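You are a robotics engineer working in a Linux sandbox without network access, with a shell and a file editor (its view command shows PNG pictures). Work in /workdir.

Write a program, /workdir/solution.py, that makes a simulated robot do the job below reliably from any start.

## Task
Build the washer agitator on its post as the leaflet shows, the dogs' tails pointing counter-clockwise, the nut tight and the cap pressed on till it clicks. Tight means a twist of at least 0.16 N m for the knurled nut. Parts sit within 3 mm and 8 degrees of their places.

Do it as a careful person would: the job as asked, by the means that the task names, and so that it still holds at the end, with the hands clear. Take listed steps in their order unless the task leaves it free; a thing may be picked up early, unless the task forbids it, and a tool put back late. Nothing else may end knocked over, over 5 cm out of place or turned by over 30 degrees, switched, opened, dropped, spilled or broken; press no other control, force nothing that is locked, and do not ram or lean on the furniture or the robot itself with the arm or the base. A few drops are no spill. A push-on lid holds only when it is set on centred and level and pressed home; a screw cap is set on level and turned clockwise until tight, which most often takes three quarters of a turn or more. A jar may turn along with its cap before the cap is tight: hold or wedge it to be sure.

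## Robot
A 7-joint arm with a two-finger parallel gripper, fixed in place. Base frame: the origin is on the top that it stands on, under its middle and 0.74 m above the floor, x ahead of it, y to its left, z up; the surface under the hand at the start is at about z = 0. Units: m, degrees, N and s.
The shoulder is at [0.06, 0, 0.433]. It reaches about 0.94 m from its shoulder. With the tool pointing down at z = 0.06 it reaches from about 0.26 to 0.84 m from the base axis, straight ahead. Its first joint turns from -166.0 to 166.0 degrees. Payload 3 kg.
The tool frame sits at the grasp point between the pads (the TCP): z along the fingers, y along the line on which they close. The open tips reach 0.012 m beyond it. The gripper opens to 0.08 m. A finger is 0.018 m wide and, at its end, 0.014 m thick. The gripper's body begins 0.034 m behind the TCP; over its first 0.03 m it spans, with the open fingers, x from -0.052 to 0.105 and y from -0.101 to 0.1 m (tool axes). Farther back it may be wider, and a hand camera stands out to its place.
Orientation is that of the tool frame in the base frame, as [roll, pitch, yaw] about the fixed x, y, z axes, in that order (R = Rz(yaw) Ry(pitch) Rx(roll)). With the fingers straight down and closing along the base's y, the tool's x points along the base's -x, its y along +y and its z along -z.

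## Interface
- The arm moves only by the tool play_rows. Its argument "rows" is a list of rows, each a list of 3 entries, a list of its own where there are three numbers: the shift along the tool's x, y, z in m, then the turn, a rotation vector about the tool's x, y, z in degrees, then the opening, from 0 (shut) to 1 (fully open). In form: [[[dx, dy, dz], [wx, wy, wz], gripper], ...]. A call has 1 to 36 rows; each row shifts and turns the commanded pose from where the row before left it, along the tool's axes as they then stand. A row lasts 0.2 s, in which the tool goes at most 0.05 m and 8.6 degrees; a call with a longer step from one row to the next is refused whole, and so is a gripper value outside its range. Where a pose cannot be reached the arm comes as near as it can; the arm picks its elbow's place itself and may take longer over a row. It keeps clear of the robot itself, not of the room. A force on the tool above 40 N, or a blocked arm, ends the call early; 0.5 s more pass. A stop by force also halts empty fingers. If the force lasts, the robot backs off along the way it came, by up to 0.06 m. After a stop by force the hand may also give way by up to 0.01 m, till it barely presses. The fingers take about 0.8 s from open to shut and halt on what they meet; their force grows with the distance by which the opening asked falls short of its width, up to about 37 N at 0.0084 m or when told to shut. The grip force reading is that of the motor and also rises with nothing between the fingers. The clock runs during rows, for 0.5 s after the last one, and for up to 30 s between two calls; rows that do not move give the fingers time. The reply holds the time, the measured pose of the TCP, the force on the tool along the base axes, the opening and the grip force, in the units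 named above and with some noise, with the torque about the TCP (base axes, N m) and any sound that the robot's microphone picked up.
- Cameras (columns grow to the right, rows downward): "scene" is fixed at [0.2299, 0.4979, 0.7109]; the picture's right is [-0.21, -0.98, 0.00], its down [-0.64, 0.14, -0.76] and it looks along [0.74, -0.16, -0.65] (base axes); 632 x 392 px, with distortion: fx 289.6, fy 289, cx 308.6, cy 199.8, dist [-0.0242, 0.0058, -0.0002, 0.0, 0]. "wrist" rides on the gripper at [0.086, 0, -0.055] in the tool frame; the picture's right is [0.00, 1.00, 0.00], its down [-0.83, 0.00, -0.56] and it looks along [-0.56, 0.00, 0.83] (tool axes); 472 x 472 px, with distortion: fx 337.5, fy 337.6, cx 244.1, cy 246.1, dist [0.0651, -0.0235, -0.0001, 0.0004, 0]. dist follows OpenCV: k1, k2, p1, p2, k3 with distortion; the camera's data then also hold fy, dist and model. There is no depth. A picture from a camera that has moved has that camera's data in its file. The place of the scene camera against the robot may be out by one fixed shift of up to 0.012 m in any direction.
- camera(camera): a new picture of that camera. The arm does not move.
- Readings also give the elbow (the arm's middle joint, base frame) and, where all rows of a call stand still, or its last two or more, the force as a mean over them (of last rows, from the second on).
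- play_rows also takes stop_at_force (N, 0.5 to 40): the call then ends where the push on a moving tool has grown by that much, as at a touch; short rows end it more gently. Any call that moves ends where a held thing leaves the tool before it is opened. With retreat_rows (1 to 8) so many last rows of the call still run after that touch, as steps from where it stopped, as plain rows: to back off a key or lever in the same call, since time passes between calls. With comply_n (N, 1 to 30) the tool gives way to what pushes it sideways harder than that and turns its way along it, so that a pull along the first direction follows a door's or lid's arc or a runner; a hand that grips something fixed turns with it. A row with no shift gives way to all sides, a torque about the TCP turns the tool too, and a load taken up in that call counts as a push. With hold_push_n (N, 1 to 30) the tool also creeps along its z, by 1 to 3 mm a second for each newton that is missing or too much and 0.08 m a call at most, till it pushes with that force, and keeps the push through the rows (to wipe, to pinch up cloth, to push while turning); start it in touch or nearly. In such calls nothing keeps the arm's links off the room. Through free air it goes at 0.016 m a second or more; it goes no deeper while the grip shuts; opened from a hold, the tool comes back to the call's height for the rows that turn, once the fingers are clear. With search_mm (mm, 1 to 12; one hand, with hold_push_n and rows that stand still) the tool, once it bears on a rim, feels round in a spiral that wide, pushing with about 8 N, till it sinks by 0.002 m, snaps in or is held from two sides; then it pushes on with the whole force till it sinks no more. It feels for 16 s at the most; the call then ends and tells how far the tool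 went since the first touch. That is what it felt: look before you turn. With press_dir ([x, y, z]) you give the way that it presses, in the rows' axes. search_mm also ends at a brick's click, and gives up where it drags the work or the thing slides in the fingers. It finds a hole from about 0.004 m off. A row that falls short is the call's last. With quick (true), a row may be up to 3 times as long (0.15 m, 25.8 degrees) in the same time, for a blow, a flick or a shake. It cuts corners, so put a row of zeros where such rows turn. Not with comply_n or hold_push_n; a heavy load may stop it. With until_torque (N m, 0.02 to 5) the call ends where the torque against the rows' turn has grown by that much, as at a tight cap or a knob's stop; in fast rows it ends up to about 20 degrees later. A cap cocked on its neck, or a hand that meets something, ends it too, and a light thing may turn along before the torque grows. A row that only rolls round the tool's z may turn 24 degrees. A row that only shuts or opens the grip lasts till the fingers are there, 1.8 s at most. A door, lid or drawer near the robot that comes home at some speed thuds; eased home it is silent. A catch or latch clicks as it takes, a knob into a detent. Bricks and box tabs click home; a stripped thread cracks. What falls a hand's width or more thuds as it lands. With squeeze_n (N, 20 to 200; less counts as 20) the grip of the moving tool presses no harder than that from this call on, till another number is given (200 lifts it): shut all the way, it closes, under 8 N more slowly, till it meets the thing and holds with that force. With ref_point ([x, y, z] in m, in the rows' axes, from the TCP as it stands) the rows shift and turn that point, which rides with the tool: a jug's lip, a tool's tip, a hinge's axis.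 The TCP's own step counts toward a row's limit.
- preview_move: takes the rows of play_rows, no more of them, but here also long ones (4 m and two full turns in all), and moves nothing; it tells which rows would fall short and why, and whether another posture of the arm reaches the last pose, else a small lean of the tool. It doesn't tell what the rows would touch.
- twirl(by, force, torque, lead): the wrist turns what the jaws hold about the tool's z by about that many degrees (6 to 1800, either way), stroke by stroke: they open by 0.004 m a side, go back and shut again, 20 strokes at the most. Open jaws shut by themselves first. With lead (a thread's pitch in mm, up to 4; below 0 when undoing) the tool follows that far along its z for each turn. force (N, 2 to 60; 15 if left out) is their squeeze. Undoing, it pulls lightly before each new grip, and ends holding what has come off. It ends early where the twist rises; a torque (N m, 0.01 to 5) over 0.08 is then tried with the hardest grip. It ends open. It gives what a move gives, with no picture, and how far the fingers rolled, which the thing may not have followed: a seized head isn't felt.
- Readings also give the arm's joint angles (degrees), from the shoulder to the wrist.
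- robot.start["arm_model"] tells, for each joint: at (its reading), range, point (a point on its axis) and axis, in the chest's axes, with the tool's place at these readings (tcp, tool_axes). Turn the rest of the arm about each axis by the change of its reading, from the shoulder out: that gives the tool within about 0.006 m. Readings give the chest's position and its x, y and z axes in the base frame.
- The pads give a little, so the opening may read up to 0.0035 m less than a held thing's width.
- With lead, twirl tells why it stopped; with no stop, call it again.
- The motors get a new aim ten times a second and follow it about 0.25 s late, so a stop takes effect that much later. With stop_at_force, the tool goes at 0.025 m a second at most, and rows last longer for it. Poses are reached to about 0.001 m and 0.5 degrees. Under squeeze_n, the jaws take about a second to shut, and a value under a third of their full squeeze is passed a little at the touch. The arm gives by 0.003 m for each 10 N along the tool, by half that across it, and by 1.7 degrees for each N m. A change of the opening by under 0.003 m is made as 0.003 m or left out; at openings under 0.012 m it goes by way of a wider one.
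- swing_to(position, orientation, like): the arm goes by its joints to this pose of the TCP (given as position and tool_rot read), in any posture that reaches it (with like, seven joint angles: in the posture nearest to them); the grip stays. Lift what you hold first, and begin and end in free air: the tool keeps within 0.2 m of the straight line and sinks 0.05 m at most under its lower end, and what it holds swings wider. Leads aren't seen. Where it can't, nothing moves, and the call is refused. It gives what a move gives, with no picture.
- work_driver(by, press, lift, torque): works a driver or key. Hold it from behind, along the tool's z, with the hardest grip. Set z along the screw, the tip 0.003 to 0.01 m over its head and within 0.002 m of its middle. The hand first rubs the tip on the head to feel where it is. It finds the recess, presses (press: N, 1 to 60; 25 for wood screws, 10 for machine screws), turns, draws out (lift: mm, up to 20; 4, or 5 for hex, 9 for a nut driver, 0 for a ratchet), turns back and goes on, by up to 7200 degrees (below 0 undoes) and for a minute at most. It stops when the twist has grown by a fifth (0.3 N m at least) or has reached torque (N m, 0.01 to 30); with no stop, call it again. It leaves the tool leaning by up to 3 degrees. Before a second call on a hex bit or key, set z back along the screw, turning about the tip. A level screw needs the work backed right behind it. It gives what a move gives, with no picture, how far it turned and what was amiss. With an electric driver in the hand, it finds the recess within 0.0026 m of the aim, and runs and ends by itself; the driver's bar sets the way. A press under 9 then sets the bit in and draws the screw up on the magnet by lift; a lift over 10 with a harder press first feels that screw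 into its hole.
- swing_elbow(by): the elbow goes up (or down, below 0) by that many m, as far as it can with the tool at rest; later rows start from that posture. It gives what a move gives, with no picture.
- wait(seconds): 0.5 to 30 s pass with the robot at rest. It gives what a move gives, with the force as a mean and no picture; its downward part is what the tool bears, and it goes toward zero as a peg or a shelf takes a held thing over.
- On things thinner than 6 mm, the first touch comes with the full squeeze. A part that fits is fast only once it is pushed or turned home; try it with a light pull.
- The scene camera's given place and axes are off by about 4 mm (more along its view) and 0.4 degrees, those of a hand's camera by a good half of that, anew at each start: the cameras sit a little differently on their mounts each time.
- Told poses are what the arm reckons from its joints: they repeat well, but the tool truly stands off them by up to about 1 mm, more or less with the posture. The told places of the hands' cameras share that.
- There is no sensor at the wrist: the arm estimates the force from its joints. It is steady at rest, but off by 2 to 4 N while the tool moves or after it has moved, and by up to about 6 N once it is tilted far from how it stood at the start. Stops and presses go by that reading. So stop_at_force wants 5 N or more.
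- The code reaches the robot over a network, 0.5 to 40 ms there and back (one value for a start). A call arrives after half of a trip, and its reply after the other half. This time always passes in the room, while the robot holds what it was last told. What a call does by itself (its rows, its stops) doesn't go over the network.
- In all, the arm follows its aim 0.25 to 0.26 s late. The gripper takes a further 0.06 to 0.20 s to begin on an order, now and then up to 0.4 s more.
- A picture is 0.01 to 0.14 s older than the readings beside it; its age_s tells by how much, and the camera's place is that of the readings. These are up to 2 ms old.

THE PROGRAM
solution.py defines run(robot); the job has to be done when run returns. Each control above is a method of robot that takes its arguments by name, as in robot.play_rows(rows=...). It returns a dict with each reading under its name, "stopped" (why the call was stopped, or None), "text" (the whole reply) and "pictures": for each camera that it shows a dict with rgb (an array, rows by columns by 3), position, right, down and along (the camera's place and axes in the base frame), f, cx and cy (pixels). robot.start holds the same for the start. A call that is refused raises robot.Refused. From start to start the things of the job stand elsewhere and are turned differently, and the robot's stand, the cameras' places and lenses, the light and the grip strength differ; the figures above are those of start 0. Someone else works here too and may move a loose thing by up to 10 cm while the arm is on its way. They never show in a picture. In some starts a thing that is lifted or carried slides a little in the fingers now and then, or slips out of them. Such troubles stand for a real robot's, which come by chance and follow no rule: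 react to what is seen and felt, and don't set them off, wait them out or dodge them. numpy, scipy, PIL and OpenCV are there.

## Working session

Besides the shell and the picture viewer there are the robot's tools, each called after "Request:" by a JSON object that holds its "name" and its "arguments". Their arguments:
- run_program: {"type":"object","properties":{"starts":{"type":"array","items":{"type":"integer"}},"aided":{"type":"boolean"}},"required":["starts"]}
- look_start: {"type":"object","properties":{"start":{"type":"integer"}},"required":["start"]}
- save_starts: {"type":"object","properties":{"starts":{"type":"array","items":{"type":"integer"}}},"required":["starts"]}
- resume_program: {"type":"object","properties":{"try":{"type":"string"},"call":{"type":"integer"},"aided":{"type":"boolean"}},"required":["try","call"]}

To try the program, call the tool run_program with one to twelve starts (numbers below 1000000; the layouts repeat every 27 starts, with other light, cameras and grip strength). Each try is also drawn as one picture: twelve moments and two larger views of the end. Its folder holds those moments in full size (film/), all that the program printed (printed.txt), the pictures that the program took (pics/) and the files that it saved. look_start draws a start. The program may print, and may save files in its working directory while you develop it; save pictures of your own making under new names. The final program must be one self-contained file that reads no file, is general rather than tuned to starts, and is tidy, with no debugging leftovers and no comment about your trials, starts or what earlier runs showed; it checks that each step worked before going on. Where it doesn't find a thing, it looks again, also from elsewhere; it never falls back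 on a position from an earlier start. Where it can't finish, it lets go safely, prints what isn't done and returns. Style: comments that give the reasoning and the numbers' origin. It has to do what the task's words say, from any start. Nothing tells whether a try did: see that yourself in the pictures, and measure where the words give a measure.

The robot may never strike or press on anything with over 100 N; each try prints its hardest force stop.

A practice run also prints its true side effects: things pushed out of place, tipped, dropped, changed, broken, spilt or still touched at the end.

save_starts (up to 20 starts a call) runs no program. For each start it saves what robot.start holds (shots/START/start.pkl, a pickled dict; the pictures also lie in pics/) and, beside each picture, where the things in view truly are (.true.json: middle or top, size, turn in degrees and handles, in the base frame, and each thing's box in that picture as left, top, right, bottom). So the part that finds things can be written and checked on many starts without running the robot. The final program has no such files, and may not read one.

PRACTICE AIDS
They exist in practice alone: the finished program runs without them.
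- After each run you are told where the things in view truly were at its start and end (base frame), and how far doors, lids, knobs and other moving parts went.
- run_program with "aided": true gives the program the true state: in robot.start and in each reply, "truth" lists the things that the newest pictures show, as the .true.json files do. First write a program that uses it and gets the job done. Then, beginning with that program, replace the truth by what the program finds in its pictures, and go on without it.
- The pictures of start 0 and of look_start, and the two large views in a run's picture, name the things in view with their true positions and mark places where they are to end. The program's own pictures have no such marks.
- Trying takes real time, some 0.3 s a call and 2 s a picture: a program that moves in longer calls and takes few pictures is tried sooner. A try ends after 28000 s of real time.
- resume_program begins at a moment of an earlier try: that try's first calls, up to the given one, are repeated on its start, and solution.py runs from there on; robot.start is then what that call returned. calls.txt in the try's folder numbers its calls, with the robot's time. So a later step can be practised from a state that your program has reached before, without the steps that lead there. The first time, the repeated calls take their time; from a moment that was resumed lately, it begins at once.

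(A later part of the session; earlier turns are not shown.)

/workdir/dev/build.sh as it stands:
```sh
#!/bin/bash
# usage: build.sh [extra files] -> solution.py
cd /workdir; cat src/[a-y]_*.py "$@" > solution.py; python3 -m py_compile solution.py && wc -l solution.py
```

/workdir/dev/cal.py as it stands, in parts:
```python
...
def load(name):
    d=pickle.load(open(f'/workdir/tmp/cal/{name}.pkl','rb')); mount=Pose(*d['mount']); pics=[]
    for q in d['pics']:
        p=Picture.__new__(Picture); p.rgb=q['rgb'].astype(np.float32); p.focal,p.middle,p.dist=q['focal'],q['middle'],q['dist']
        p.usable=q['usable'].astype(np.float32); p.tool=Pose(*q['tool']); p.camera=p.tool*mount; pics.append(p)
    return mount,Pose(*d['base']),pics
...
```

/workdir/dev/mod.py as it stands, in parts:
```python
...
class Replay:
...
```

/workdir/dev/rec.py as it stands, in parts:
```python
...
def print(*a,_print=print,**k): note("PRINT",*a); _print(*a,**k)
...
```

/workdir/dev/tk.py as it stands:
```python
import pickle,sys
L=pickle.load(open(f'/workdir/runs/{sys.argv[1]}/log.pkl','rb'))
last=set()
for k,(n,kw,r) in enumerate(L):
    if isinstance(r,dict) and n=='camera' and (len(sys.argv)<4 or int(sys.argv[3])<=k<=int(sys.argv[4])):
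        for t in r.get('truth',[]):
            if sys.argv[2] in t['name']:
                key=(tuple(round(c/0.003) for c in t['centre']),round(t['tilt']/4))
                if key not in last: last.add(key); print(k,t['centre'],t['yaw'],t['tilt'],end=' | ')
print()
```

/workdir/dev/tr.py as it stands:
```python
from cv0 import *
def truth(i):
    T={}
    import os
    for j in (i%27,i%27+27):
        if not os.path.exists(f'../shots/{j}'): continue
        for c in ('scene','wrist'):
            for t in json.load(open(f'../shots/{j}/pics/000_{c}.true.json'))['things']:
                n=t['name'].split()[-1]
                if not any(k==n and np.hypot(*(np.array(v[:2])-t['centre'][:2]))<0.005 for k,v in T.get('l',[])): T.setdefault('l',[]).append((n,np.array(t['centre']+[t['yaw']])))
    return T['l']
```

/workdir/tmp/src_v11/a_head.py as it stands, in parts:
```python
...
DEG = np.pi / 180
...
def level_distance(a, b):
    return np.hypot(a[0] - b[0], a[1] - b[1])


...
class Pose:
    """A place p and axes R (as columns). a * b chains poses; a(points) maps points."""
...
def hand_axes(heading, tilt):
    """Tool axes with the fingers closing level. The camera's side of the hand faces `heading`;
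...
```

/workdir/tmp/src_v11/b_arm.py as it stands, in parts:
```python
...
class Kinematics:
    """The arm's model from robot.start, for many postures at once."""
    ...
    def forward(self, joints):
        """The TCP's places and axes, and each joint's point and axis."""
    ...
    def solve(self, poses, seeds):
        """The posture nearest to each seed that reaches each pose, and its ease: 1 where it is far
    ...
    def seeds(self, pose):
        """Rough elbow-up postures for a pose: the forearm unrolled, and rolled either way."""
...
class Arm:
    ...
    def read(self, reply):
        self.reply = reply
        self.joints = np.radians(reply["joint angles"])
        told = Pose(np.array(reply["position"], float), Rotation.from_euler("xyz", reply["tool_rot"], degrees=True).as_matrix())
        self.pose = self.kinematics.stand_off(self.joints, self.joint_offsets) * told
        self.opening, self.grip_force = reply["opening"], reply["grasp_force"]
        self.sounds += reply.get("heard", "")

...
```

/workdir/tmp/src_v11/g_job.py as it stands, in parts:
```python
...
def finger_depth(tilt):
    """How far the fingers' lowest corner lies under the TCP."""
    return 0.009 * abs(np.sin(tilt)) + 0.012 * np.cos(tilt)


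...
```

Request:
{"name": "run_program", "arguments": {"starts": [166,167,168,169,170,171,172,173,174,175,176,177], "aided": true}}

```text
start 166: the program ran to its end; ended at 594 s after 316 calls; force stops 0; side effects: none; picture: runs/053_start166/film.png
truly, at the start (base frame, m): bearing ring middle [0.61, 0.167, 0.005], turned 75.0 degrees; ratchet cam middle [0.874, 0.034, 0.017], turned -94.0 degrees; ratchet dog middle [0.667, 0.185, 0.006], turned -166.0 degrees; ratchet dog middle [0.661, -0.034, 0.006], turned 19.0 degrees; ratchet dog middle [0.733, 0.241, 0.006], turned 70.0 degrees; ratchet dog middle [0.813, 0.148, 0.006], turned 62.0 degrees; dog keeper middle [0.739, 0.069, 0.008], turned 31.0 degrees; spiral auger middle [0.328, -0.021, 0.041], turned -90.0 degrees; knurled nut middle [0.375, 0.233, 0.01], turned -26.0 degrees; agitator cap middle [0.482, 0.193, 0.016], turned 79.0 degrees; leaflet middle [0.554, -0.296, 0.133], turned -176.0 degrees
truly, at the end (base frame, m): spiral auger middle [0.54, 0.035, 0.091], turned -90.0 degrees; agitator cap middle [0.54, 0.03, 0.141], turned 79.0 degrees; leaflet middle [0.554, -0.296, 0.133], turned -176.0 degrees
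Fitting the ratchet cam: the ratchet cam is not where it was.
The agitator is built.
calls 317 real 433 cpu 45

start 167: the program ran to its end; ended at 631 s after 325 calls; force stops 0; side effects: none; picture: runs/053_start167/film.png
truly, at the start (base frame, m): bearing ring middle [0.303, -0.128, 0.005], turned 56.0 degrees; ratchet cam middle [0.462, -0.456, 0.017], turned 57.0 degrees; ratchet dog middle [0.045, -0.275, 0.006], turned 128.0 degrees; ratchet dog middle [0.146, -0.319, 0.006], turned -120.0 degrees; ratchet dog middle [0.228, -0.434, 0.006], turned 76.0 degrees; ratchet dog middle [0.247, -0.372, 0.006], turned 46.0 degrees; dog keeper middle [0.336, -0.291, 0.008], turned 102.0 degrees; spiral auger middle [0.717, -0.279, 0.041], turned -35.0 degrees; knurled nut middle [0.579, -0.408, 0.01], turned -73.0 degrees; agitator cap middle [0.724, -0.45, 0.016], turned 167.0 degrees
truly, at the end (base frame, m): spiral auger middle [0.505, -0.282, 0.091], turned 24.0 degrees; agitator cap middle [0.51, -0.28, 0.141], turned 30.0 degrees; leaflet middle [0.606, 0.047, 0.133], turned -3.0 degrees
Fitting the ratchet cam: the ratchet cam is not where it was.
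The agitator is built.
calls 326 real 446 cpu 46

start 168: the program ran to its end; ended at 943 s after 517 calls; force stops 0; side effects: none; picture: runs/053_start168/film.png
truly, at the start (base frame, m): bearing ring middle [0.735, -0.354, 0.005], turned -93.0 degrees; ratchet cam middle [0.601, -0.289, 0.017], turned 42.0 degrees; ratchet dog middle [0.618, -0.601, 0.006], turned -66.0 degrees; ratchet dog middle [0.581, -0.398, 0.006], turned -160.0 degrees; ratchet dog middle [0.522, -0.234, 0.006], turned -139.0 degrees; ratchet dog middle [0.492, -0.459, 0.006], turned -82.0 degrees; dog keeper middle [0.63, -0.467, 0.008], turned 54.0 degrees; spiral auger middle [0.295, -0.238, 0.041], turned 37.0 degrees; knurled nut middle [0.437, -0.123, 0.01], turned 105.0 degrees; agitator cap middle [0.369, -0.083, 0.016], turned 15.0 degrees; leaflet middle [0.287, -0.58, 0.133], turned 129.0 degrees
truly, at the end (base frame, m): spiral auger middle [0.434, -0.328, 0.091], turned 37.0 degrees; agitator cap middle [0.438, -0.325, 0.141], turned -15.0 degrees; leaflet middle [0.287, -0.58, 0.133], turned 129.0 degrees
Fitting the ratchet dog: a move was cut short (stopped in row 5: the held thing left the tool; the commanded pose is now the measured one).
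Fitting the ratchet dog: a move was cut short (the held thing left the tool; the commanded pose is now the measured one).
Fitting the ratchet dog: a move was cut short (the held thing left the tool; the commanded pose is now the measured one).
Fitting the ratchet dog: the ratchet dog is not where it was.
The agitator is built.
calls 518 real 646 cpu 110

start 169: the program ran to its end; ended at 596 s after 316 calls; force stops 0; side effects: none; picture: runs/053_start169/film.png
truly, at the start (base frame, m): bearing ring middle [0.377, 0.156, 0.005], turned 81.0 degrees; ratchet cam middle [0.617, 0.027, 0.017], turned 21.0 degrees; ratchet dog middle [0.625, -0.104, 0.006], turned -145.0 degrees; ratchet dog middle [0.439, 0.187, 0.006], turned -9.0 degrees; ratchet dog middle [0.883, -0.064, 0.006], turned 36.0 degrees; ratchet dog middle [0.698, 0.076, 0.006], turned -169.0 degrees; dog keeper middle [0.784, 0.084, 0.008], turned -151.0 degrees; spiral auger middle [0.473, -0.152, 0.041], turned 177.0 degrees; knurled nut middle [0.343, 0.069, 0.01], turned -137.0 degrees; agitator cap middle [0.259, -0.015, 0.016], turned -29.0 degrees
truly, at the end (base frame, m): spiral auger middle [0.495, -0.019, 0.091], turned -168.0 degrees; agitator cap middle [0.49, -0.02, 0.141], turned -29.0 degrees; leaflet middle [0.552, -0.349, 0.133], turned 175.0 degrees
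The agitator is built.
calls 317 real 424 cpu 42

start 170: the program ran to its end; ended at 578 s after 309 calls; force stops 0; side effects: none; picture: runs/053_start170/film.png
truly, at the start (base frame, m): bearing ring middle [0.345, 0.326, 0.005], turned -139.0 degrees; ratchet cam middle [0.345, 0.77, 0.017], turned -80.0 degrees; ratchet dog middle [0.422, 0.697, 0.006], turned 174.0 degrees; ratchet dog middle [0.304, 0.588, 0.006], turned -147.0 degrees; ratchet dog middle [0.385, 0.462, 0.006], turned 59.0 degrees; ratchet dog middle [0.269, 0.621, 0.006], turned -162.0 degrees; dog keeper middle [0.489, 0.487, 0.008], turned -38.0 degrees; spiral auger middle [0.05, 0.305, 0.041], turned -47.0 degrees; knurled nut middle [0.013, 0.435, 0.01], turned 33.0 degrees; agitator cap middle [0.102, 0.473, 0.016], turned -83.0 degrees; leaflet middle [0.439, 0.177, 0.133], turned -132.0 degrees
truly, at the end (base frame, m): spiral auger middle [0.217, 0.408, 0.091], turned -62.0 degrees; agitator cap middle [0.219, 0.403, 0.141], turned -112.0 degrees; leaflet middle [0.439, 0.177, 0.133], turned -132.0 degrees
The agitator is built.
calls 310 real 423 cpu 40

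start 171: the program ran to its end; ended at 634 s after 343 calls; force stops 0; side effects: none; picture: runs/053_start171/film.png
truly, at the start (base frame, m): bearing ring middle [0.534, 0.205, 0.005], turned -126.0 degrees; ratchet cam middle [0.801, 0.076, 0.017], turned -113.0 degrees; ratchet dog middle [0.767, 0.198, 0.006], turned 138.0 degrees; ratchet dog middle [0.892, -0.056, 0.006], turned 51.0 degrees; ratchet dog middle [0.816, -0.045, 0.006], turned -55.0 degrees; ratchet dog middle [0.848, 0.18, 0.006], turned -9.0 degrees; dog keeper middle [0.686, 0.144, 0.008], turned -106.0 degrees; spiral auger middle [0.354, 0.058, 0.041], turned -32.0 degrees; knurled nut middle [0.436, -0.088, 0.01], turned -77.0 degrees; agitator cap middle [0.364, 0.198, 0.016], turned 86.0 degrees; leaflet middle [0.571, -0.28, 0.133], turned 179.0 degrees
truly, at the end (base frame, m): spiral auger middle [0.536, 0.034, 0.091], turned -51.0 degrees; agitator cap middle [0.54, 0.03, 0.141], turned 27.0 degrees; leaflet middle [0.571, -0.28, 0.133], turned 179.0 degrees
Fitting the ratchet dog: a move was cut short (the held thing left the tool; the commanded pose is now the measured one).
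The agitator is built.
calls 344 real 456 cpu 48

start 172: the program ran to its end; ended at 629 s after 328 calls; force stops 0; side effects: none; picture: runs/053_start172/film.png
truly, at the start (base frame, m): bearing ring middle [0.436, -0.444, 0.005], turned 121.0 degrees; ratchet cam middle [0.501, -0.107, 0.017], turned 50.0 degrees; ratchet dog middle [0.681, -0.425, 0.006], turned -15.0 degrees; ratchet dog middle [0.638, -0.27, 0.006], turned 31.0 degrees; ratchet dog middle [0.504, -0.397, 0.006], turned -147.0 degrees; ratchet dog middle [0.709, -0.326, 0.006], turned -171.0 degrees; dog keeper middle [0.574, -0.523, 0.008], turned -62.0 degrees; spiral auger middle [0.349, -0.075, 0.041], turned -117.0 degrees; knurled nut middle [0.259, 0.026, 0.01], turned 57.0 degrees; agitator cap middle [0.305, -0.352, 0.016], turned -99.0 degrees; leaflet middle [0.158, -0.46, 0.133], turned 137.0 degrees
truly, at the end (base frame, m): spiral auger middle [0.443, -0.251, 0.091], turned -132.0 degrees; agitator cap middle [0.439, -0.255, 0.141], turned -100.0 degrees; leaflet middle [0.158, -0.46, 0.133], turned 137.0 degrees
Fitting the dog keeper: the dog keeper is not where it was.
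The agitator is built.
calls 329 real 441 cpu 42

start 173: the program ran to its end; ended at 559 s after 294 calls; force stops 0; side effects: none; picture: runs/053_start173/film.png
truly, at the start (base frame, m): bearing ring middle [0.801, 0.208, 0.005], turned -174.0 degrees; ratchet cam middle [0.812, 0.087, 0.017], turned 10.0 degrees; ratchet dog middle [0.732, 0.289, 0.006], turned -131.0 degrees; ratchet dog middle [0.7, 0.147, 0.006], turned -180.0 degrees; ratchet dog middle [0.562, 0.268, 0.006], turned 45.0 degrees; ratchet dog middle [0.664, 0.283, 0.006], turned 96.0 degrees; dog keeper middle [0.587, 0.004, 0.008], turned -165.0 degrees; spiral auger middle [0.362, 0.094, 0.041], turned -177.0 degrees; knurled nut middle [0.274, 0.254, 0.01], turned 58.0 degrees; agitator cap middle [0.353, 0.243, 0.016], turned -93.0 degrees; leaflet middle [0.5, -0.17, 0.133], turned -178.0 degrees
truly, at the end (base frame, m): spiral auger middle [0.496, 0.128, 0.091], turned 168.0 degrees; agitator cap middle [0.49, 0.13, 0.141], turned -124.0 degrees; leaflet middle [0.5, -0.17, 0.133], turned -178.0 degrees
The agitator is built.
calls 295 real 413 cpu 39

start 174: the program ran to its end; ended at 699 s after 381 calls; force stops 0; side effects: none; picture: runs/053_start174/film.png
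truly, at the start (base frame, m): bearing ring middle [0.598, 0.068, 0.005], turned 109.0 degrees; ratchet cam middle [0.523, -0.131, 0.017], turned -95.0 degrees; ratchet dog middle [0.397, 0.149, 0.006], turned -8.0 degrees; ratchet dog middle [0.604, 0.138, 0.006], turned 69.0 degrees; ratchet dog middle [0.59, -0.021, 0.006], turned -57.0 degrees; ratchet dog middle [0.71, 0.162, 0.006], turned -109.0 degrees; dog keeper middle [0.767, -0.004, 0.008], turned 38.0 degrees; spiral auger middle [0.205, 0.011, 0.041], turned -16.0 degrees; knurled nut middle [0.34, 0.08, 0.01], turned 112.0 degrees; agitator cap middle [0.33, 0.174, 0.016], turned 149.0 degrees
truly, at the end (base frame, m): spiral auger middle [0.435, 0.031, 0.091], turned -16.0 degrees; agitator cap middle [0.441, 0.03, 0.141], turned 120.0 degrees; leaflet middle [0.429, -0.299, 0.133], turned -180.0 degrees
Fitting the ratchet dog: the ratchet dog is not where it was.
The agitator is built.
calls 382 real 512 cpu 60

start 175: the program ran to its end; ended at 576 s after 299 calls; force stops 0; side effects: none; picture: runs/053_start175/film.png
truly, at the start (base frame, m): bearing ring middle [0.783, 0.082, 0.005], turned 82.0 degrees; ratchet cam middle [0.637, 0.079, 0.017], turned -59.0 degrees; ratchet dog middle [0.488, 0.182, 0.006], turned -67.0 degrees; ratchet dog middle [0.789, -0.001, 0.006], turned 124.0 degrees; ratchet dog middle [0.733, 0.196, 0.006], turned 37.0 degrees; ratchet dog middle [0.772, -0.119, 0.006], turned -128.0 degrees; dog keeper middle [0.648, -0.062, 0.008], turned -48.0 degrees; spiral auger middle [0.3, 0.05, 0.041], turned -78.0 degrees; knurled nut middle [0.319, -0.126, 0.01], turned -50.0 degrees; agitator cap middle [0.173, 0.098, 0.016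], turned 67.0 degrees
truly, at the end (base frame, m): spiral auger middle [0.491, -0.014, 0.091], turned -92.0 degrees; agitator cap middle [0.491, -0.02, 0.141], turned 52.0 degrees; leaflet middle [0.417, -0.352, 0.133], turned -170.0 degrees
The agitator is built.
calls 300 real 424 cpu 38

start 176: the program ran to its end; ended at 648 s after 340 calls; force stops 0; side effects: none; picture: runs/053_start176/film.png
truly, at the start (base frame, m): bearing ring middle [0.729, 0.149, 0.005], turned -31.0 degrees; ratchet cam middle [0.341, 0.107, 0.017], turned 71.0 degrees; ratchet dog middle [0.855, 0.055, 0.006], turned 45.0 degrees; ratchet dog middle [0.596, 0.169, 0.006], turned -68.0 degrees; ratchet dog middle [0.768, 0.066, 0.006], turned 174.0 degrees; ratchet dog middle [0.637, -0.048, 0.006], turned -98.0 degrees; dog keeper middle [0.559, -0.129, 0.008], turned 109.0 degrees; spiral auger middle [0.31, -0.079, 0.041], turned -35.0 degrees; knurled nut middle [0.254, 0.203, 0.01], turned -2.0 degrees; agitator cap middle [0.632, 0.069, 0.016], turned -127.0 degrees; leaflet middle [0.388, -0.32, 0.133], turned 175.0 degrees
truly, at the end (base frame, m): spiral auger middle [0.484, 0.032, 0.091], turned -20.0 degrees; agitator cap middle [0.49, 0.03, 0.141], turned -112.0 degrees; leaflet middle [0.388, -0.32, 0.133], turned 175.0 degrees
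Fitting the ratchet cam: the ratchet cam is not where it was.
The agitator is built.
calls 341 real 446 cpu 49

start 177: the program ran to its end; ended at 587 s after 311 calls; force stops 0; side effects: none; picture: runs/053_start177/film.png
truly, at the start (base frame, m): bearing ring middle [0.843, 0.18, 0.005], turned 137.0 degrees; ratchet cam middle [0.593, -0.012, 0.017], turned -87.0 degrees; ratchet dog middle [0.667, 0.347, 0.006], turned 111.0 degrees; ratchet dog middle [0.456, 0.25, 0.006], turned 16.0 degrees; ratchet dog middle [0.684, 0.069, 0.006], turned 50.0 degrees; ratchet dog middle [0.609, 0.297, 0.006], turned 45.0 degrees; dog keeper middle [0.461, -0.028, 0.008], turned 131.0 degrees; spiral auger middle [0.26, 0.074, 0.041], turned -112.0 degrees; knurled nut middle [0.501, 0.311, 0.01], turned -93.0 degrees; agitator cap middle [0.271, 0.222, 0.016], turned -154.0 degrees
truly, at the end (base frame, m): spiral auger middle [0.443, 0.136, 0.091], turned -112.0 degrees; agitator cap middle [0.441, 0.13, 0.141], turned 175.0 degrees; leaflet middle [0.561, -0.197, 0.133], turned -179.0 degrees
The agitator is built.
calls 312 real 423 cpu 42
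```

```bash
cd /workdir/dev; python3 vf.py 053 | cut -c1-200
```

```text
53_start166  ring 1/55/0 cam 0/77/0 keeper 0/85/0 nut 0/137/0 camyaw -3 dogs [(-4, 70), (-1, 70), (-1, 70), (0, 70)] ccw [16, 14, 14, 12]
53_start167  ring 1/55/0 cam 0/77/0 keeper 1/85/0 nut 0/137/0 camyaw 0 dogs [(-1, 70), (1, 70), (2, 70), (2, 70)] ccw [16, 13, 12, 12]
53_start168  ring 1/55/0 cam 0/77/0 keeper 1/85/0 nut 0/137/0 camyaw 1 dogs [(0, 70), (1, 70), (-1, 70), (4, 70)] ccw [14, 14, 18, 11]
53_start169  ring 0/55/0 cam 0/77/0 keeper 1/85/0 nut 0/137/0 camyaw 0 dogs [(1, 70), (1, 70), (1, 70), (1, 70)] ccw [14, 14, 13, 13]
53_start170  ring 1/55/0 cam 1/77/0 keeper 1/85/0 nut 0/137/0 camyaw -1 dogs [(1, 70), (0, 70), (-2, 70), (0, 70)] ccw [11, 14, 18, 15]
53_start171  ring 0/55/0 cam 0/77/0 keeper 1/85/0 nut 0/137/0 camyaw -1 dogs [(-2, 70), (-2, 70), (-2, 70), (0, 70)] ccw [15, 16, 15, 14]
53_start172  ring 0/55/0 cam 1/77/0 keeper 1/85/0 nut 1/137/0 camyaw -1 dogs [(0, 70), (-4, 70), (-2, 70), (-2, 70)] ccw [12, 19, 17, 13]
53_start173  ring 0/55/0 cam 0/77/0 keeper 0/85/0 nut 0/137/0 camyaw 0 dogs [(0, 70), (0, 70), (1, 70), (0, 70)] ccw [14, 15, 14, 14]
53_start174  ring 0/55/0 cam 1/77/0 keeper 1/85/0 nut 1/137/0 camyaw -0 dogs [(-1, 70), (-1, 70), (-1, 70), (0, 70)] ccw [15, 16, 13, 14]
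53_start175  ring 1/55/0 cam 0/77/0 keeper 1/85/0 nut 1/137/0 camyaw 0 dogs [(0, 70), (0, 70), (0, 70), (0, 70)] ccw [14, 15, 15, 13]
53_start176  ring 1/55/0 cam 0/77/0 keeper 0/85/0 nut 0/137/0 camyaw 0 dogs [(1, 70), (0, 70), (0, 70), (0, 70)] ccw [13, 15, 14, 15]
53_start177  ring 1/55/0 cam 1/77/0 keeper 0/85/0 nut 1/137/0 camyaw -1 dogs [(0, 70), (0, 70), (0, 70), (-1, 70)] ccw [14, 15, 13, 15]
```

```bash
cd /workdir/dev; ls -d ../runs/*start114; r=$(ls -d ../runs/*start114 | tail -1); cat $r/printed.txt | head -14; python3 tk.py $(basename $r) dog | tr '|' '\n' | awk '{print}' | grep -E "\[0\.9" | sort -u | head; cat > t80.py <<'EOF'
from mod import *
R=Replay('053_start177'); kin=Kinematics(R.start); print(kin.shoulder, np.degrees(kin.low),np.degrees(kin.high))
for tilt in (20,30,35,41,45,48,55,60):
  for heading in (0,):
    best=0
    for r in np.arange(0.80,1.0,0.002):
        t=tilt*DEG; pose=Pose(kin.shoulder*[1,1,0]+[r,0,0.002+finger_depth(t)],hand_axes(heading*DEG,t))
        j,e=kin.solve([pose]*3,kin.seeds(pose))
        p=kin.forward(j)[0]; ok=np.linalg.norm(p-pose.p,axis=1)<3e-4
        if (e>0).any(): best=r; bj=j[np.argmax(e)]
        if ok.any(): b2=r; j2=j[np.argmax(ok)]
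    print(tilt,heading,round(best,3),np.degrees(bj).round(),round(b2,3),np.degrees(j2).round())
EOF
python3 t80.py
```

```text
../runs/043_start114
Fitting the ratchet cam: a move was cut short (stopped in row 17: the force on the tool changed by as much as was asked; the commanded pose now lies on the row's line, as far along as the tool got).
Fitting the ratchet dog: the ratchet dog is not where it was.
Fitting the ratchet dog: there is no way to grip the ratchet dog.
Fitting the ratchet dog: there is no way to grip the ratchet dog.
Fitting the ratchet dog: there is no way to grip the ratchet dog.
Fitting the ratchet dog: there is no way to grip the ratchet dog.
Fitting the ratchet dog: there is no way to grip the ratchet dog.
Fitting the ratchet dog: there is no way to grip the ratchet dog.
Fitting the ratchet dog: there is no way to grip the ratchet dog.
Stopped: fitting the ratchet dog failed 8 times. Not done: ratchet dog, dog keeper, spiral auger, knurled nut, cap.
calls 400 real 657 cpu 150
[0.0602 0.     0.433 ] [-164.  -99. -164.    6. -164.  -33. -209.] [164.  99. 164. 174. 164. 179. 119.]
20 0 0.826 [   0.   92.    0.   33.   -0.   34. -180.] 0.826 [   0.   92.    0.   33.   -0.   34. -180.]
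30 0 0.84 [   0.   94.    0.   35.   -0.   21. -180.] 0.842 [   0.   98.    0.   28.   -0.   24. -180.]
35 0 0.844 [   0.   95.   -0.   35.   -0.   15. -180.] 0.846 [   0.   99.    0.   29.   -0.   18. -180.]
41 0 0.846 [   0.   97.   -0.   34.   -0.    7. -180.] 0.846 [   0.   97.   -0.   34.   -0.    7. -180.]
45 0 0.844 [   0.   98.   -0.   36.    0.    1. -180.] 0.844 [   0.   98.   -0.   36.    0.    1. -180.]
48 0 0.84 [   0.   97.   -0.   40.    0.   -5. -180.] 0.842 [   0.   99.   -0.   37.    0.   -3. -180.]
55 0 0.828 [   0.   98.   -0.   44.    0.  -16. -180.] 0.83 [   0.   99.   -0.   42.    0.  -15. -180.]
60 0 0.814 [   0.   97.   -0.   47.    0.  -25. -180.] 0.816 [   0.   98.   -0.   46.    0.  -24. -180.]
```

```bash
cd /workdir/dev; cat > t81.py <<'EOF'
# where "someone else" moved things: start place, new place, distance from the shoulder
from mod import *
rows=[]
for d in sorted(glob.glob('/workdir/runs/04[0-5]_*')+glob.glob('/workdir/runs/05[2-9]_*')):
    L=pickle.load(open(d+'/log.pkl','rb')); first={}; known=[]; done=False
    for k,(n,kw,r) in enumerate(L):
        if isinstance(r,str): continue
        for t in r.get('truth',[]):
            if t['name']=='leaflet': continue
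            c=np.array(t['centre'])
            if k<40:
                if not any(u[0]==t['name'] and level_distance(u[1],c)<0.008 for u in known): known.append((t['name'],c,k))
    txt=open(d+'/printed.txt').read()
    far=[(np.hypot(t['centre'][0]-0.06,t['centre'][1]),t['name'],k,t['centre'][:2]) for k,(n,kw,r) in enumerate(L) if not isinstance(r,str) for t in r.get('truth',[]) if t['name']!='leaflet']
    m0=max(f for f in far if f[2]<40); m=max(far)
    rows.append((round(m[0],3),os.path.basename(d),m[1],m[3],round(m0[0],3),'is not where' in txt))
for r in sorted(rows)[::-1][:14]: print(r)
print(len(rows),sum(r[5] for r in rows))
EOF
python3 t81.py
```

```text
(np.float64(1.006), '045_start137', 'washer cleaner box', [0.552, 0.877], np.float64(0.848), False)
(np.float64(1.005), '052_start164', 'washer cleaner box', [0.551, 0.877], np.float64(0.848), False)
(np.float64(1.005), '043_start110', 'washer cleaner box', [0.551, 0.877], np.float64(0.848), False)
(np.float64(0.878), '043_start114', 'ratchet dog', [0.635, -0.663], np.float64(0.821), True)
(np.float64(0.848), '041_start83', 'agitator cap', [0.822, 0.373], np.float64(0.848), False)
(np.float64(0.843), '044_start126', 'ratchet cam', [0.894, 0.123], np.float64(0.795), True)
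(np.float64(0.84), '040_start78', 'dog keeper', [0.884, 0.161], np.float64(0.839), False)
(np.float64(0.839), '052_start159', 'dog keeper', [0.883, 0.162], np.float64(0.839), False)
(np.float64(0.839), '045_start132', 'dog keeper', [0.883, 0.162], np.float64(0.839), False)
(np.float64(0.839), '043_start105', 'dog keeper', [0.883, 0.162], np.float64(0.839), True)
(np.float64(0.835), '052_start163', 'ratchet dog', [0.887, 0.116], np.float64(0.835), True)
(np.float64(0.835), '045_start136', 'ratchet dog', [0.887, 0.116], np.float64(0.835), True)
(np.float64(0.835), '043_start109', 'ratchet dog', [0.887, 0.116], np.float64(0.835), False)
(np.float64(0.835), '041_start82', 'ratchet dog', [0.887, 0.116], np.float64(0.835), False)
89 36
```

```bash
cd /workdir/dev; cat drops.py; python3 drops.py 05 2>&1 | cut -c1-170 | tail -40
```

```text
import glob,re,sys,collections
seen=set(); C=collections.defaultdict(list)
for f in sorted(glob.glob('/workdir/runs/0*/notes.txt')):
    run=f.split('/')[-2]; L=open(f).read().split('\n')
    for i,l in enumerate(L):
        if l.startswith('PRINT Fitting') and ('left the tool' in l or 'slipped out' in l):
            name=l.split(':')[0][18:]
            z=None
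            for m in L[i::-1]:
                g=re.search(r'#\d+ (\w+).* p\[(\S+) (\S+) (\S+)\]',m)
                if g and not m.startswith(' L'): z=float(g.group(4)); op=g.group(1); break
            j=i+1
            while j<len(L) and not L[j].startswith('set_on'): j+=1
            rolls=sum(m.startswith('roll_over') for m in L[i:j])
            key=(run.split('start')[1],name,round(z/10))
            if key in seen: continue
            seen.add(key); C[name].append(f"{run.replace('_start',':')} z{z:.0f}{op[:2]}"+('R'*rolls))
for k,v in C.items(): print(k,len(v),' | '.join(v))
bearing ring 2 030:22 z219sw | 049:145 z180sw
cap 9 035:25 z154pl | 035:26 z156pl | 037:65 z70pl | 041:81 z56pl | 044:118 z70pl | 045:134 z170sw | 045:139 z70pl | 052:158 z176sw | 052:164 z70pl
ratchet dog 23 036:55 z60pl | 036:56 z109sw | 040:79 z62pl | 041:82 z182sw | 041:84 z182sw | 041:84 z58sw | 041:90 z97swR | 042:102 z154swRR | 042:102 z56swR | 043:111 z5
spiral auger 3 037:65 z122pl | 041:84 z122pl | 052:164 z123pl
ratchet cam 7 039:73 z69pl | 043:106 z72pl | 044:118 z75pl | 049:149 z74pl | 051:151 z74pl | 051:153 z220sw | 052:164 z63pl
dog keeper 6 040:79 z61pl | 043:111 z60pl | 045:130 z60pl | 049:146 z56pl | 051:153 z60pl | 052:163 z180sw
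knurled nut 2 044:121 z188sw | 051:153 z60plRR
```

```bash
cd /workdir; dev/build.sh; awk 'length>125 {print length": "FILENAME":"FNR}' src/*.py | sort -rn | head -40; python3 -m pyflakes solution.py 2>&1 | head; python3 - <<'EOF'
import ast,re,collections
s=open('/workdir/solution.py').read(); t=ast.parse(s)
names=[n.name for n in ast.walk(t) if isinstance(n,(ast.FunctionDef,ast.ClassDef))]+[x.id for n in t.body if isinstance(n,ast.Assign) for x in n.targets if isinstance(x,ast.Name)]
attrs={n.attr for n in ast.walk(t) if isinstance(n,ast.Attribute) and isinstance(n.ctx,ast.Store)}
print([n for n in set(names)|attrs if len(re.findall(r'\b'+n+r'\b',s))<2])
print([l for l in s.split('\n') if re.search(r'trial|start \d|earlier run|debug|TODO|truth|open\(',l)])
EOF
```

```text
1850 solution.py
144: src/g_job.py:271
141: src/g_job.py:369
140: src/e_parts.py:133
139: src/g_job.py:160
137: src/b_arm.py:307
135: src/f_bench.py:262
134: src/e_parts.py:85
133: src/f_bench.py:275
132: src/f_bench.py:291
132: src/f_bench.py:261
131: src/f_bench.py:312
131: src/d_fit.py:183
129: src/e_parts.py:37
129: src/d_fit.py:77
128: src/g_job.py:397
128: src/f_bench.py:187
128: src/b_arm.py:193
127: src/e_parts.py:67
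127: src/e_parts.py:59
127: src/b_arm.py:124
126: src/f_bench.py:315
126: src/f_bench.py:219
126: src/f_bench.py:211
126: src/c_picture.py:120
python3.13: No module named pyflakes
['__call__', '__mul__', '__getitem__', '__add__']
[]
```

```bash
cd /workdir; awk 'length>120 {print FILENAME":"FNR":"length": "$0}' src/*.py | sed 's/^src\///' | cut -c1-175; awk 'length>120' src/*.py | wc -l
```

```text
b_arm.py:124:127:         self.clouds = {"stand": np.vstack(plate + [cylinder_points(0.08, 0.10, 0.40, 0.03) + kinematics.shoulder * [1, 1, 0]])}
b_arm.py:193:128:         told = Pose(np.array(reply["position"], float), Rotation.from_euler("xyz", reply["tool_rot"], degrees=True).as_matrix())
b_arm.py:216:123:                 rows.append([step.p.tolist(), np.degrees(turn_vector(step.R)).tolist(), self.asked_opening / FULL_OPENING])
b_arm.py:307:137:         lowest += [(pose * frame).p[2] - radius * np.sin((pose * frame).lean) for pose in poses for frame, radius, _, _ in self.load[:1]]
c_picture.py:120:126:             layers = picture.sample(np.dstack([picture.usable, picture.usable * picture.classes[name]]), places + UP * height)
c_picture.py:123:121:             usable, matching = cv2.split(cv2.filter2D(layers, -1, kernel / kernel.sum(), borderType=cv2.BORDER_CONSTANT))
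d_fit.py:70:124:     return smooth_face(list(zip(radius + across ** 2 * np.cos(slopes) / size, z + up ** 2 * np.sin(slopes) / size, slopes)))
d_fit.py:77:129:     return Edges(points, np.zeros_like(points), np.vstack([out * np.cos(slope) + UP * np.sin(slope) for _, _, slope in profile]))
d_fit.py:183:131:     grid = np.array(list(itertools.product(*(np.arange(-count, count + 1) * step for count, step in zip(ranges // steps, steps)))))
d_fit.py:194:122:     seen, unhidden = (len(in_sight(picture, pose, kind.edges, by).points) for by in (blockers(pose), kind.blockers(pose)))
e_parts.py:37:129:         return [(pose * Pose.upright([*(middle or (0, 0)), 0]), radius, low, high) for radius, low, high, *middle in self.solids]
e_parts.py:59:127:     edges=lines([(0.085, -0.085), (0.085, 0.085)], 0.004, 18).fourfold() + circle(0.076, 0.009, 48) + circle(0.049, 0.050, 48),
e_parts.py:60:122:     solids=((0.076, 0, 0.009), (0.049, 0, 0.050), (0.012, 0.050, 0.059), (0.007, 0.059, 0.087), (0.005, 0.087, POST_TIP)),
e_parts.py:67:127:     edges=circle(0.027, 0.010, 48) + circle(0.0126, 0.010, 24) + circle(0.027, 0, 32, foot=1) + circle(0.0124, 0, 24, foot=-1),
e_parts.py:85:134:                + lines([(0.0058, 0.0114), (0.0066, 0.0139)], 0, 1, foot=1) + lines([(0.0051, 0.0147), (0.0055, 0.0175)], 0, 1, foot=1)
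e_parts.py:116:124:     edges=circle(0.0135, 0.020, 32) + circle(0.0066, 0.020, 20) + circle(0.0039, 0.020, 14) + circle(0.0135, 0, 24, foot=1),
e_parts.py:120:121: CAP_WALL = circle(0.0275, 0, 48, foot=1) + wall(0.0275, 0.004, 0.018) + rounding(0.0237, 0.0222, 0.0038, 0.0038, (2, 52))
e_parts.py:133:140:     tip = Edges(np.array([(0.0024 - 0.0018 * way, 0.0206, z) for z in np.linspace(0.001, 0.011, 6)]), np.tile(UP, (6, 1)), np.zeros((6, 3)))
e_parts.py:134:123:     return replace(DOG, edges=prism(DOG_OUTLINE, DOG_BORE, 0.012, rest) + (head[head.points[:, 1] < 0] + tip).placed(rest),
f_bench.py:90:121:         camera looks straight down. `facing` rates the headings. Views past things in front of the target are avoided."""
f_bench.py:153:122:                 pose, match = max((locate(picture, BASE, Pose.upright(place), (0.012, 0.012, 0.002, TINY, TINY, 46 * DEG))
f_bench.py:187:128:         maps = [score_map(pictures, looks, middle, half, self.ground) for looks in {other.looks for other in postures_of(kind)}]
f_bench.py:211:126:             taken = any(level_distance(place, thing.pose.p) < 0.6 * (kind.radius + thing.kind.radius) for thing in self.loose)
f_bench.py:218:121:         """Finds a loose thing near where it was last seen, and in which of these postures. Tells whether it is there."""
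f_bench.py:219:126:         others = [other for other in (self.base, *self.stack, *self.loose) if other is not thing and other.kind.height > 0.03]
f_bench.py:229:123:                     # Edges alone can mislead: a nut's two ends differ most in colour, and its knurls pass for its outline.
f_bench.py:247:123:                                    lambda heading: 2 * abs(np.sin(heading - part.pose.yaw)) * bool(part.kind.period), part)
f_bench.py:261:132:             pose, match = locate(first, kind, base.raised(height), (0.007, 0.007, TINY, TINY, TINY, kind.period / 2 + TINY), others)
f_bench.py:262:135:             pose, again = locate(second, kind, pose, (0.001, 0.001, 0.002, 6 * DEG, 6 * DEG, 3 * DEG if kind.period else TINY), others)
f_bench.py:275:133:             pose, match = locate(picture, DOG_TOP, cam.shifted(error) * pin, (0.003, 0.004, TINY, TINY, TINY, 45 * DEG), [self.base])
f_bench.py:276:122:             # A bare pin and its arrow match in part, but round it red is 0.6 of blue, and on a dog twice as much as blue.
f_bench.py:291:132:         score = (1 + np.minimum(to_others, 0.13) + 0.5 * np.minimum(to_edge, 0.10) - 0.3 * np.maximum(np.abs(reach - 0.56) - 0.1, 0)
f_bench.py:305:123:         pictures = self.survey_pictures + [self.look_at_base(*view) for view in ((-90, 44), (180, 44), (180, 0), (90, 44))]
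f_bench.py:312:131:             return [(arm.kinematics.stand_off(picture.joints, x[10:]) * picture.tool * mount_for(x), pose) for picture in pictures]
f_bench.py:315:126:         sigmas = [0.003, 0.003, 0.005] + [0.4 * DEG] * 3 + [0.005, 0.005, 0.001, 2 * DEG] + [0.03 * DEG] * 4 + [0.1 * DEG] * 3
g_job.py:52:124:         headings += [(side + skew * DEG, abs(skew) / 20) for side in (-np.pi / 2, np.pi / 2) for skew in range(-45, 46, 15)]
g_job.py:99:125:             return any(np.linalg.norm(tool.p - other.p) < 0.01 and np.linalg.norm(turn_vector(tool.R @ other.R.T)) < 20 * DEG
g_job.py:160:139:                 pose, match = locate(picture, kind, guess.raised(-sunk), ranges, [self.bench.base, *self.bench.stack], frame.raised(-sunk))
g_job.py:235:121:         pick = self.plan_pick(part, all_grips(kind)) or self.plan_pick(part, [cramped(grip) for grip in all_grips(kind)])
g_job.py:271:144:             approach = self.plan_put([Pose(spot + lift, hand_axes(heading, rolled)) * self.held for spot in spots for heading in HEADINGS[::2]])
g_job.py:348:123:             parts = [part for part in [bench.find_on_post(kind)] if part and (kind in (NUT, CAP) or not self.accept(part))]
g_job.py:369:141:         return min(self.seats(part.kind), key=lambda seat: level_distance(seat.p, part.pose.p) + 0.001 * abs(wrap(seat.yaw - part.pose.yaw)))
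g_job.py:383:124:         """Counts the dogs anew, since a finger may have nudged an earlier one. Gives those that lie askew on their pins."""
g_job.py:397:128:             approaches.append(Approach([seat.at_height(POST_TIP + 0.020) * tool, seat * tool, backed(seat * tool)], label=seat))
g_job.py:420:125:                    key=lambda thing: level_distance(thing.pose.p, bench.base.pose.p) + arm.variety * arm.chance.random() / 4)
g_job.py:505:121:                 self.arm.play([seat * Pose.upright([0, -0.8 * beside, 0], -off.yaw) * seat.inverse() * self.arm.aim] * 3)
46
```

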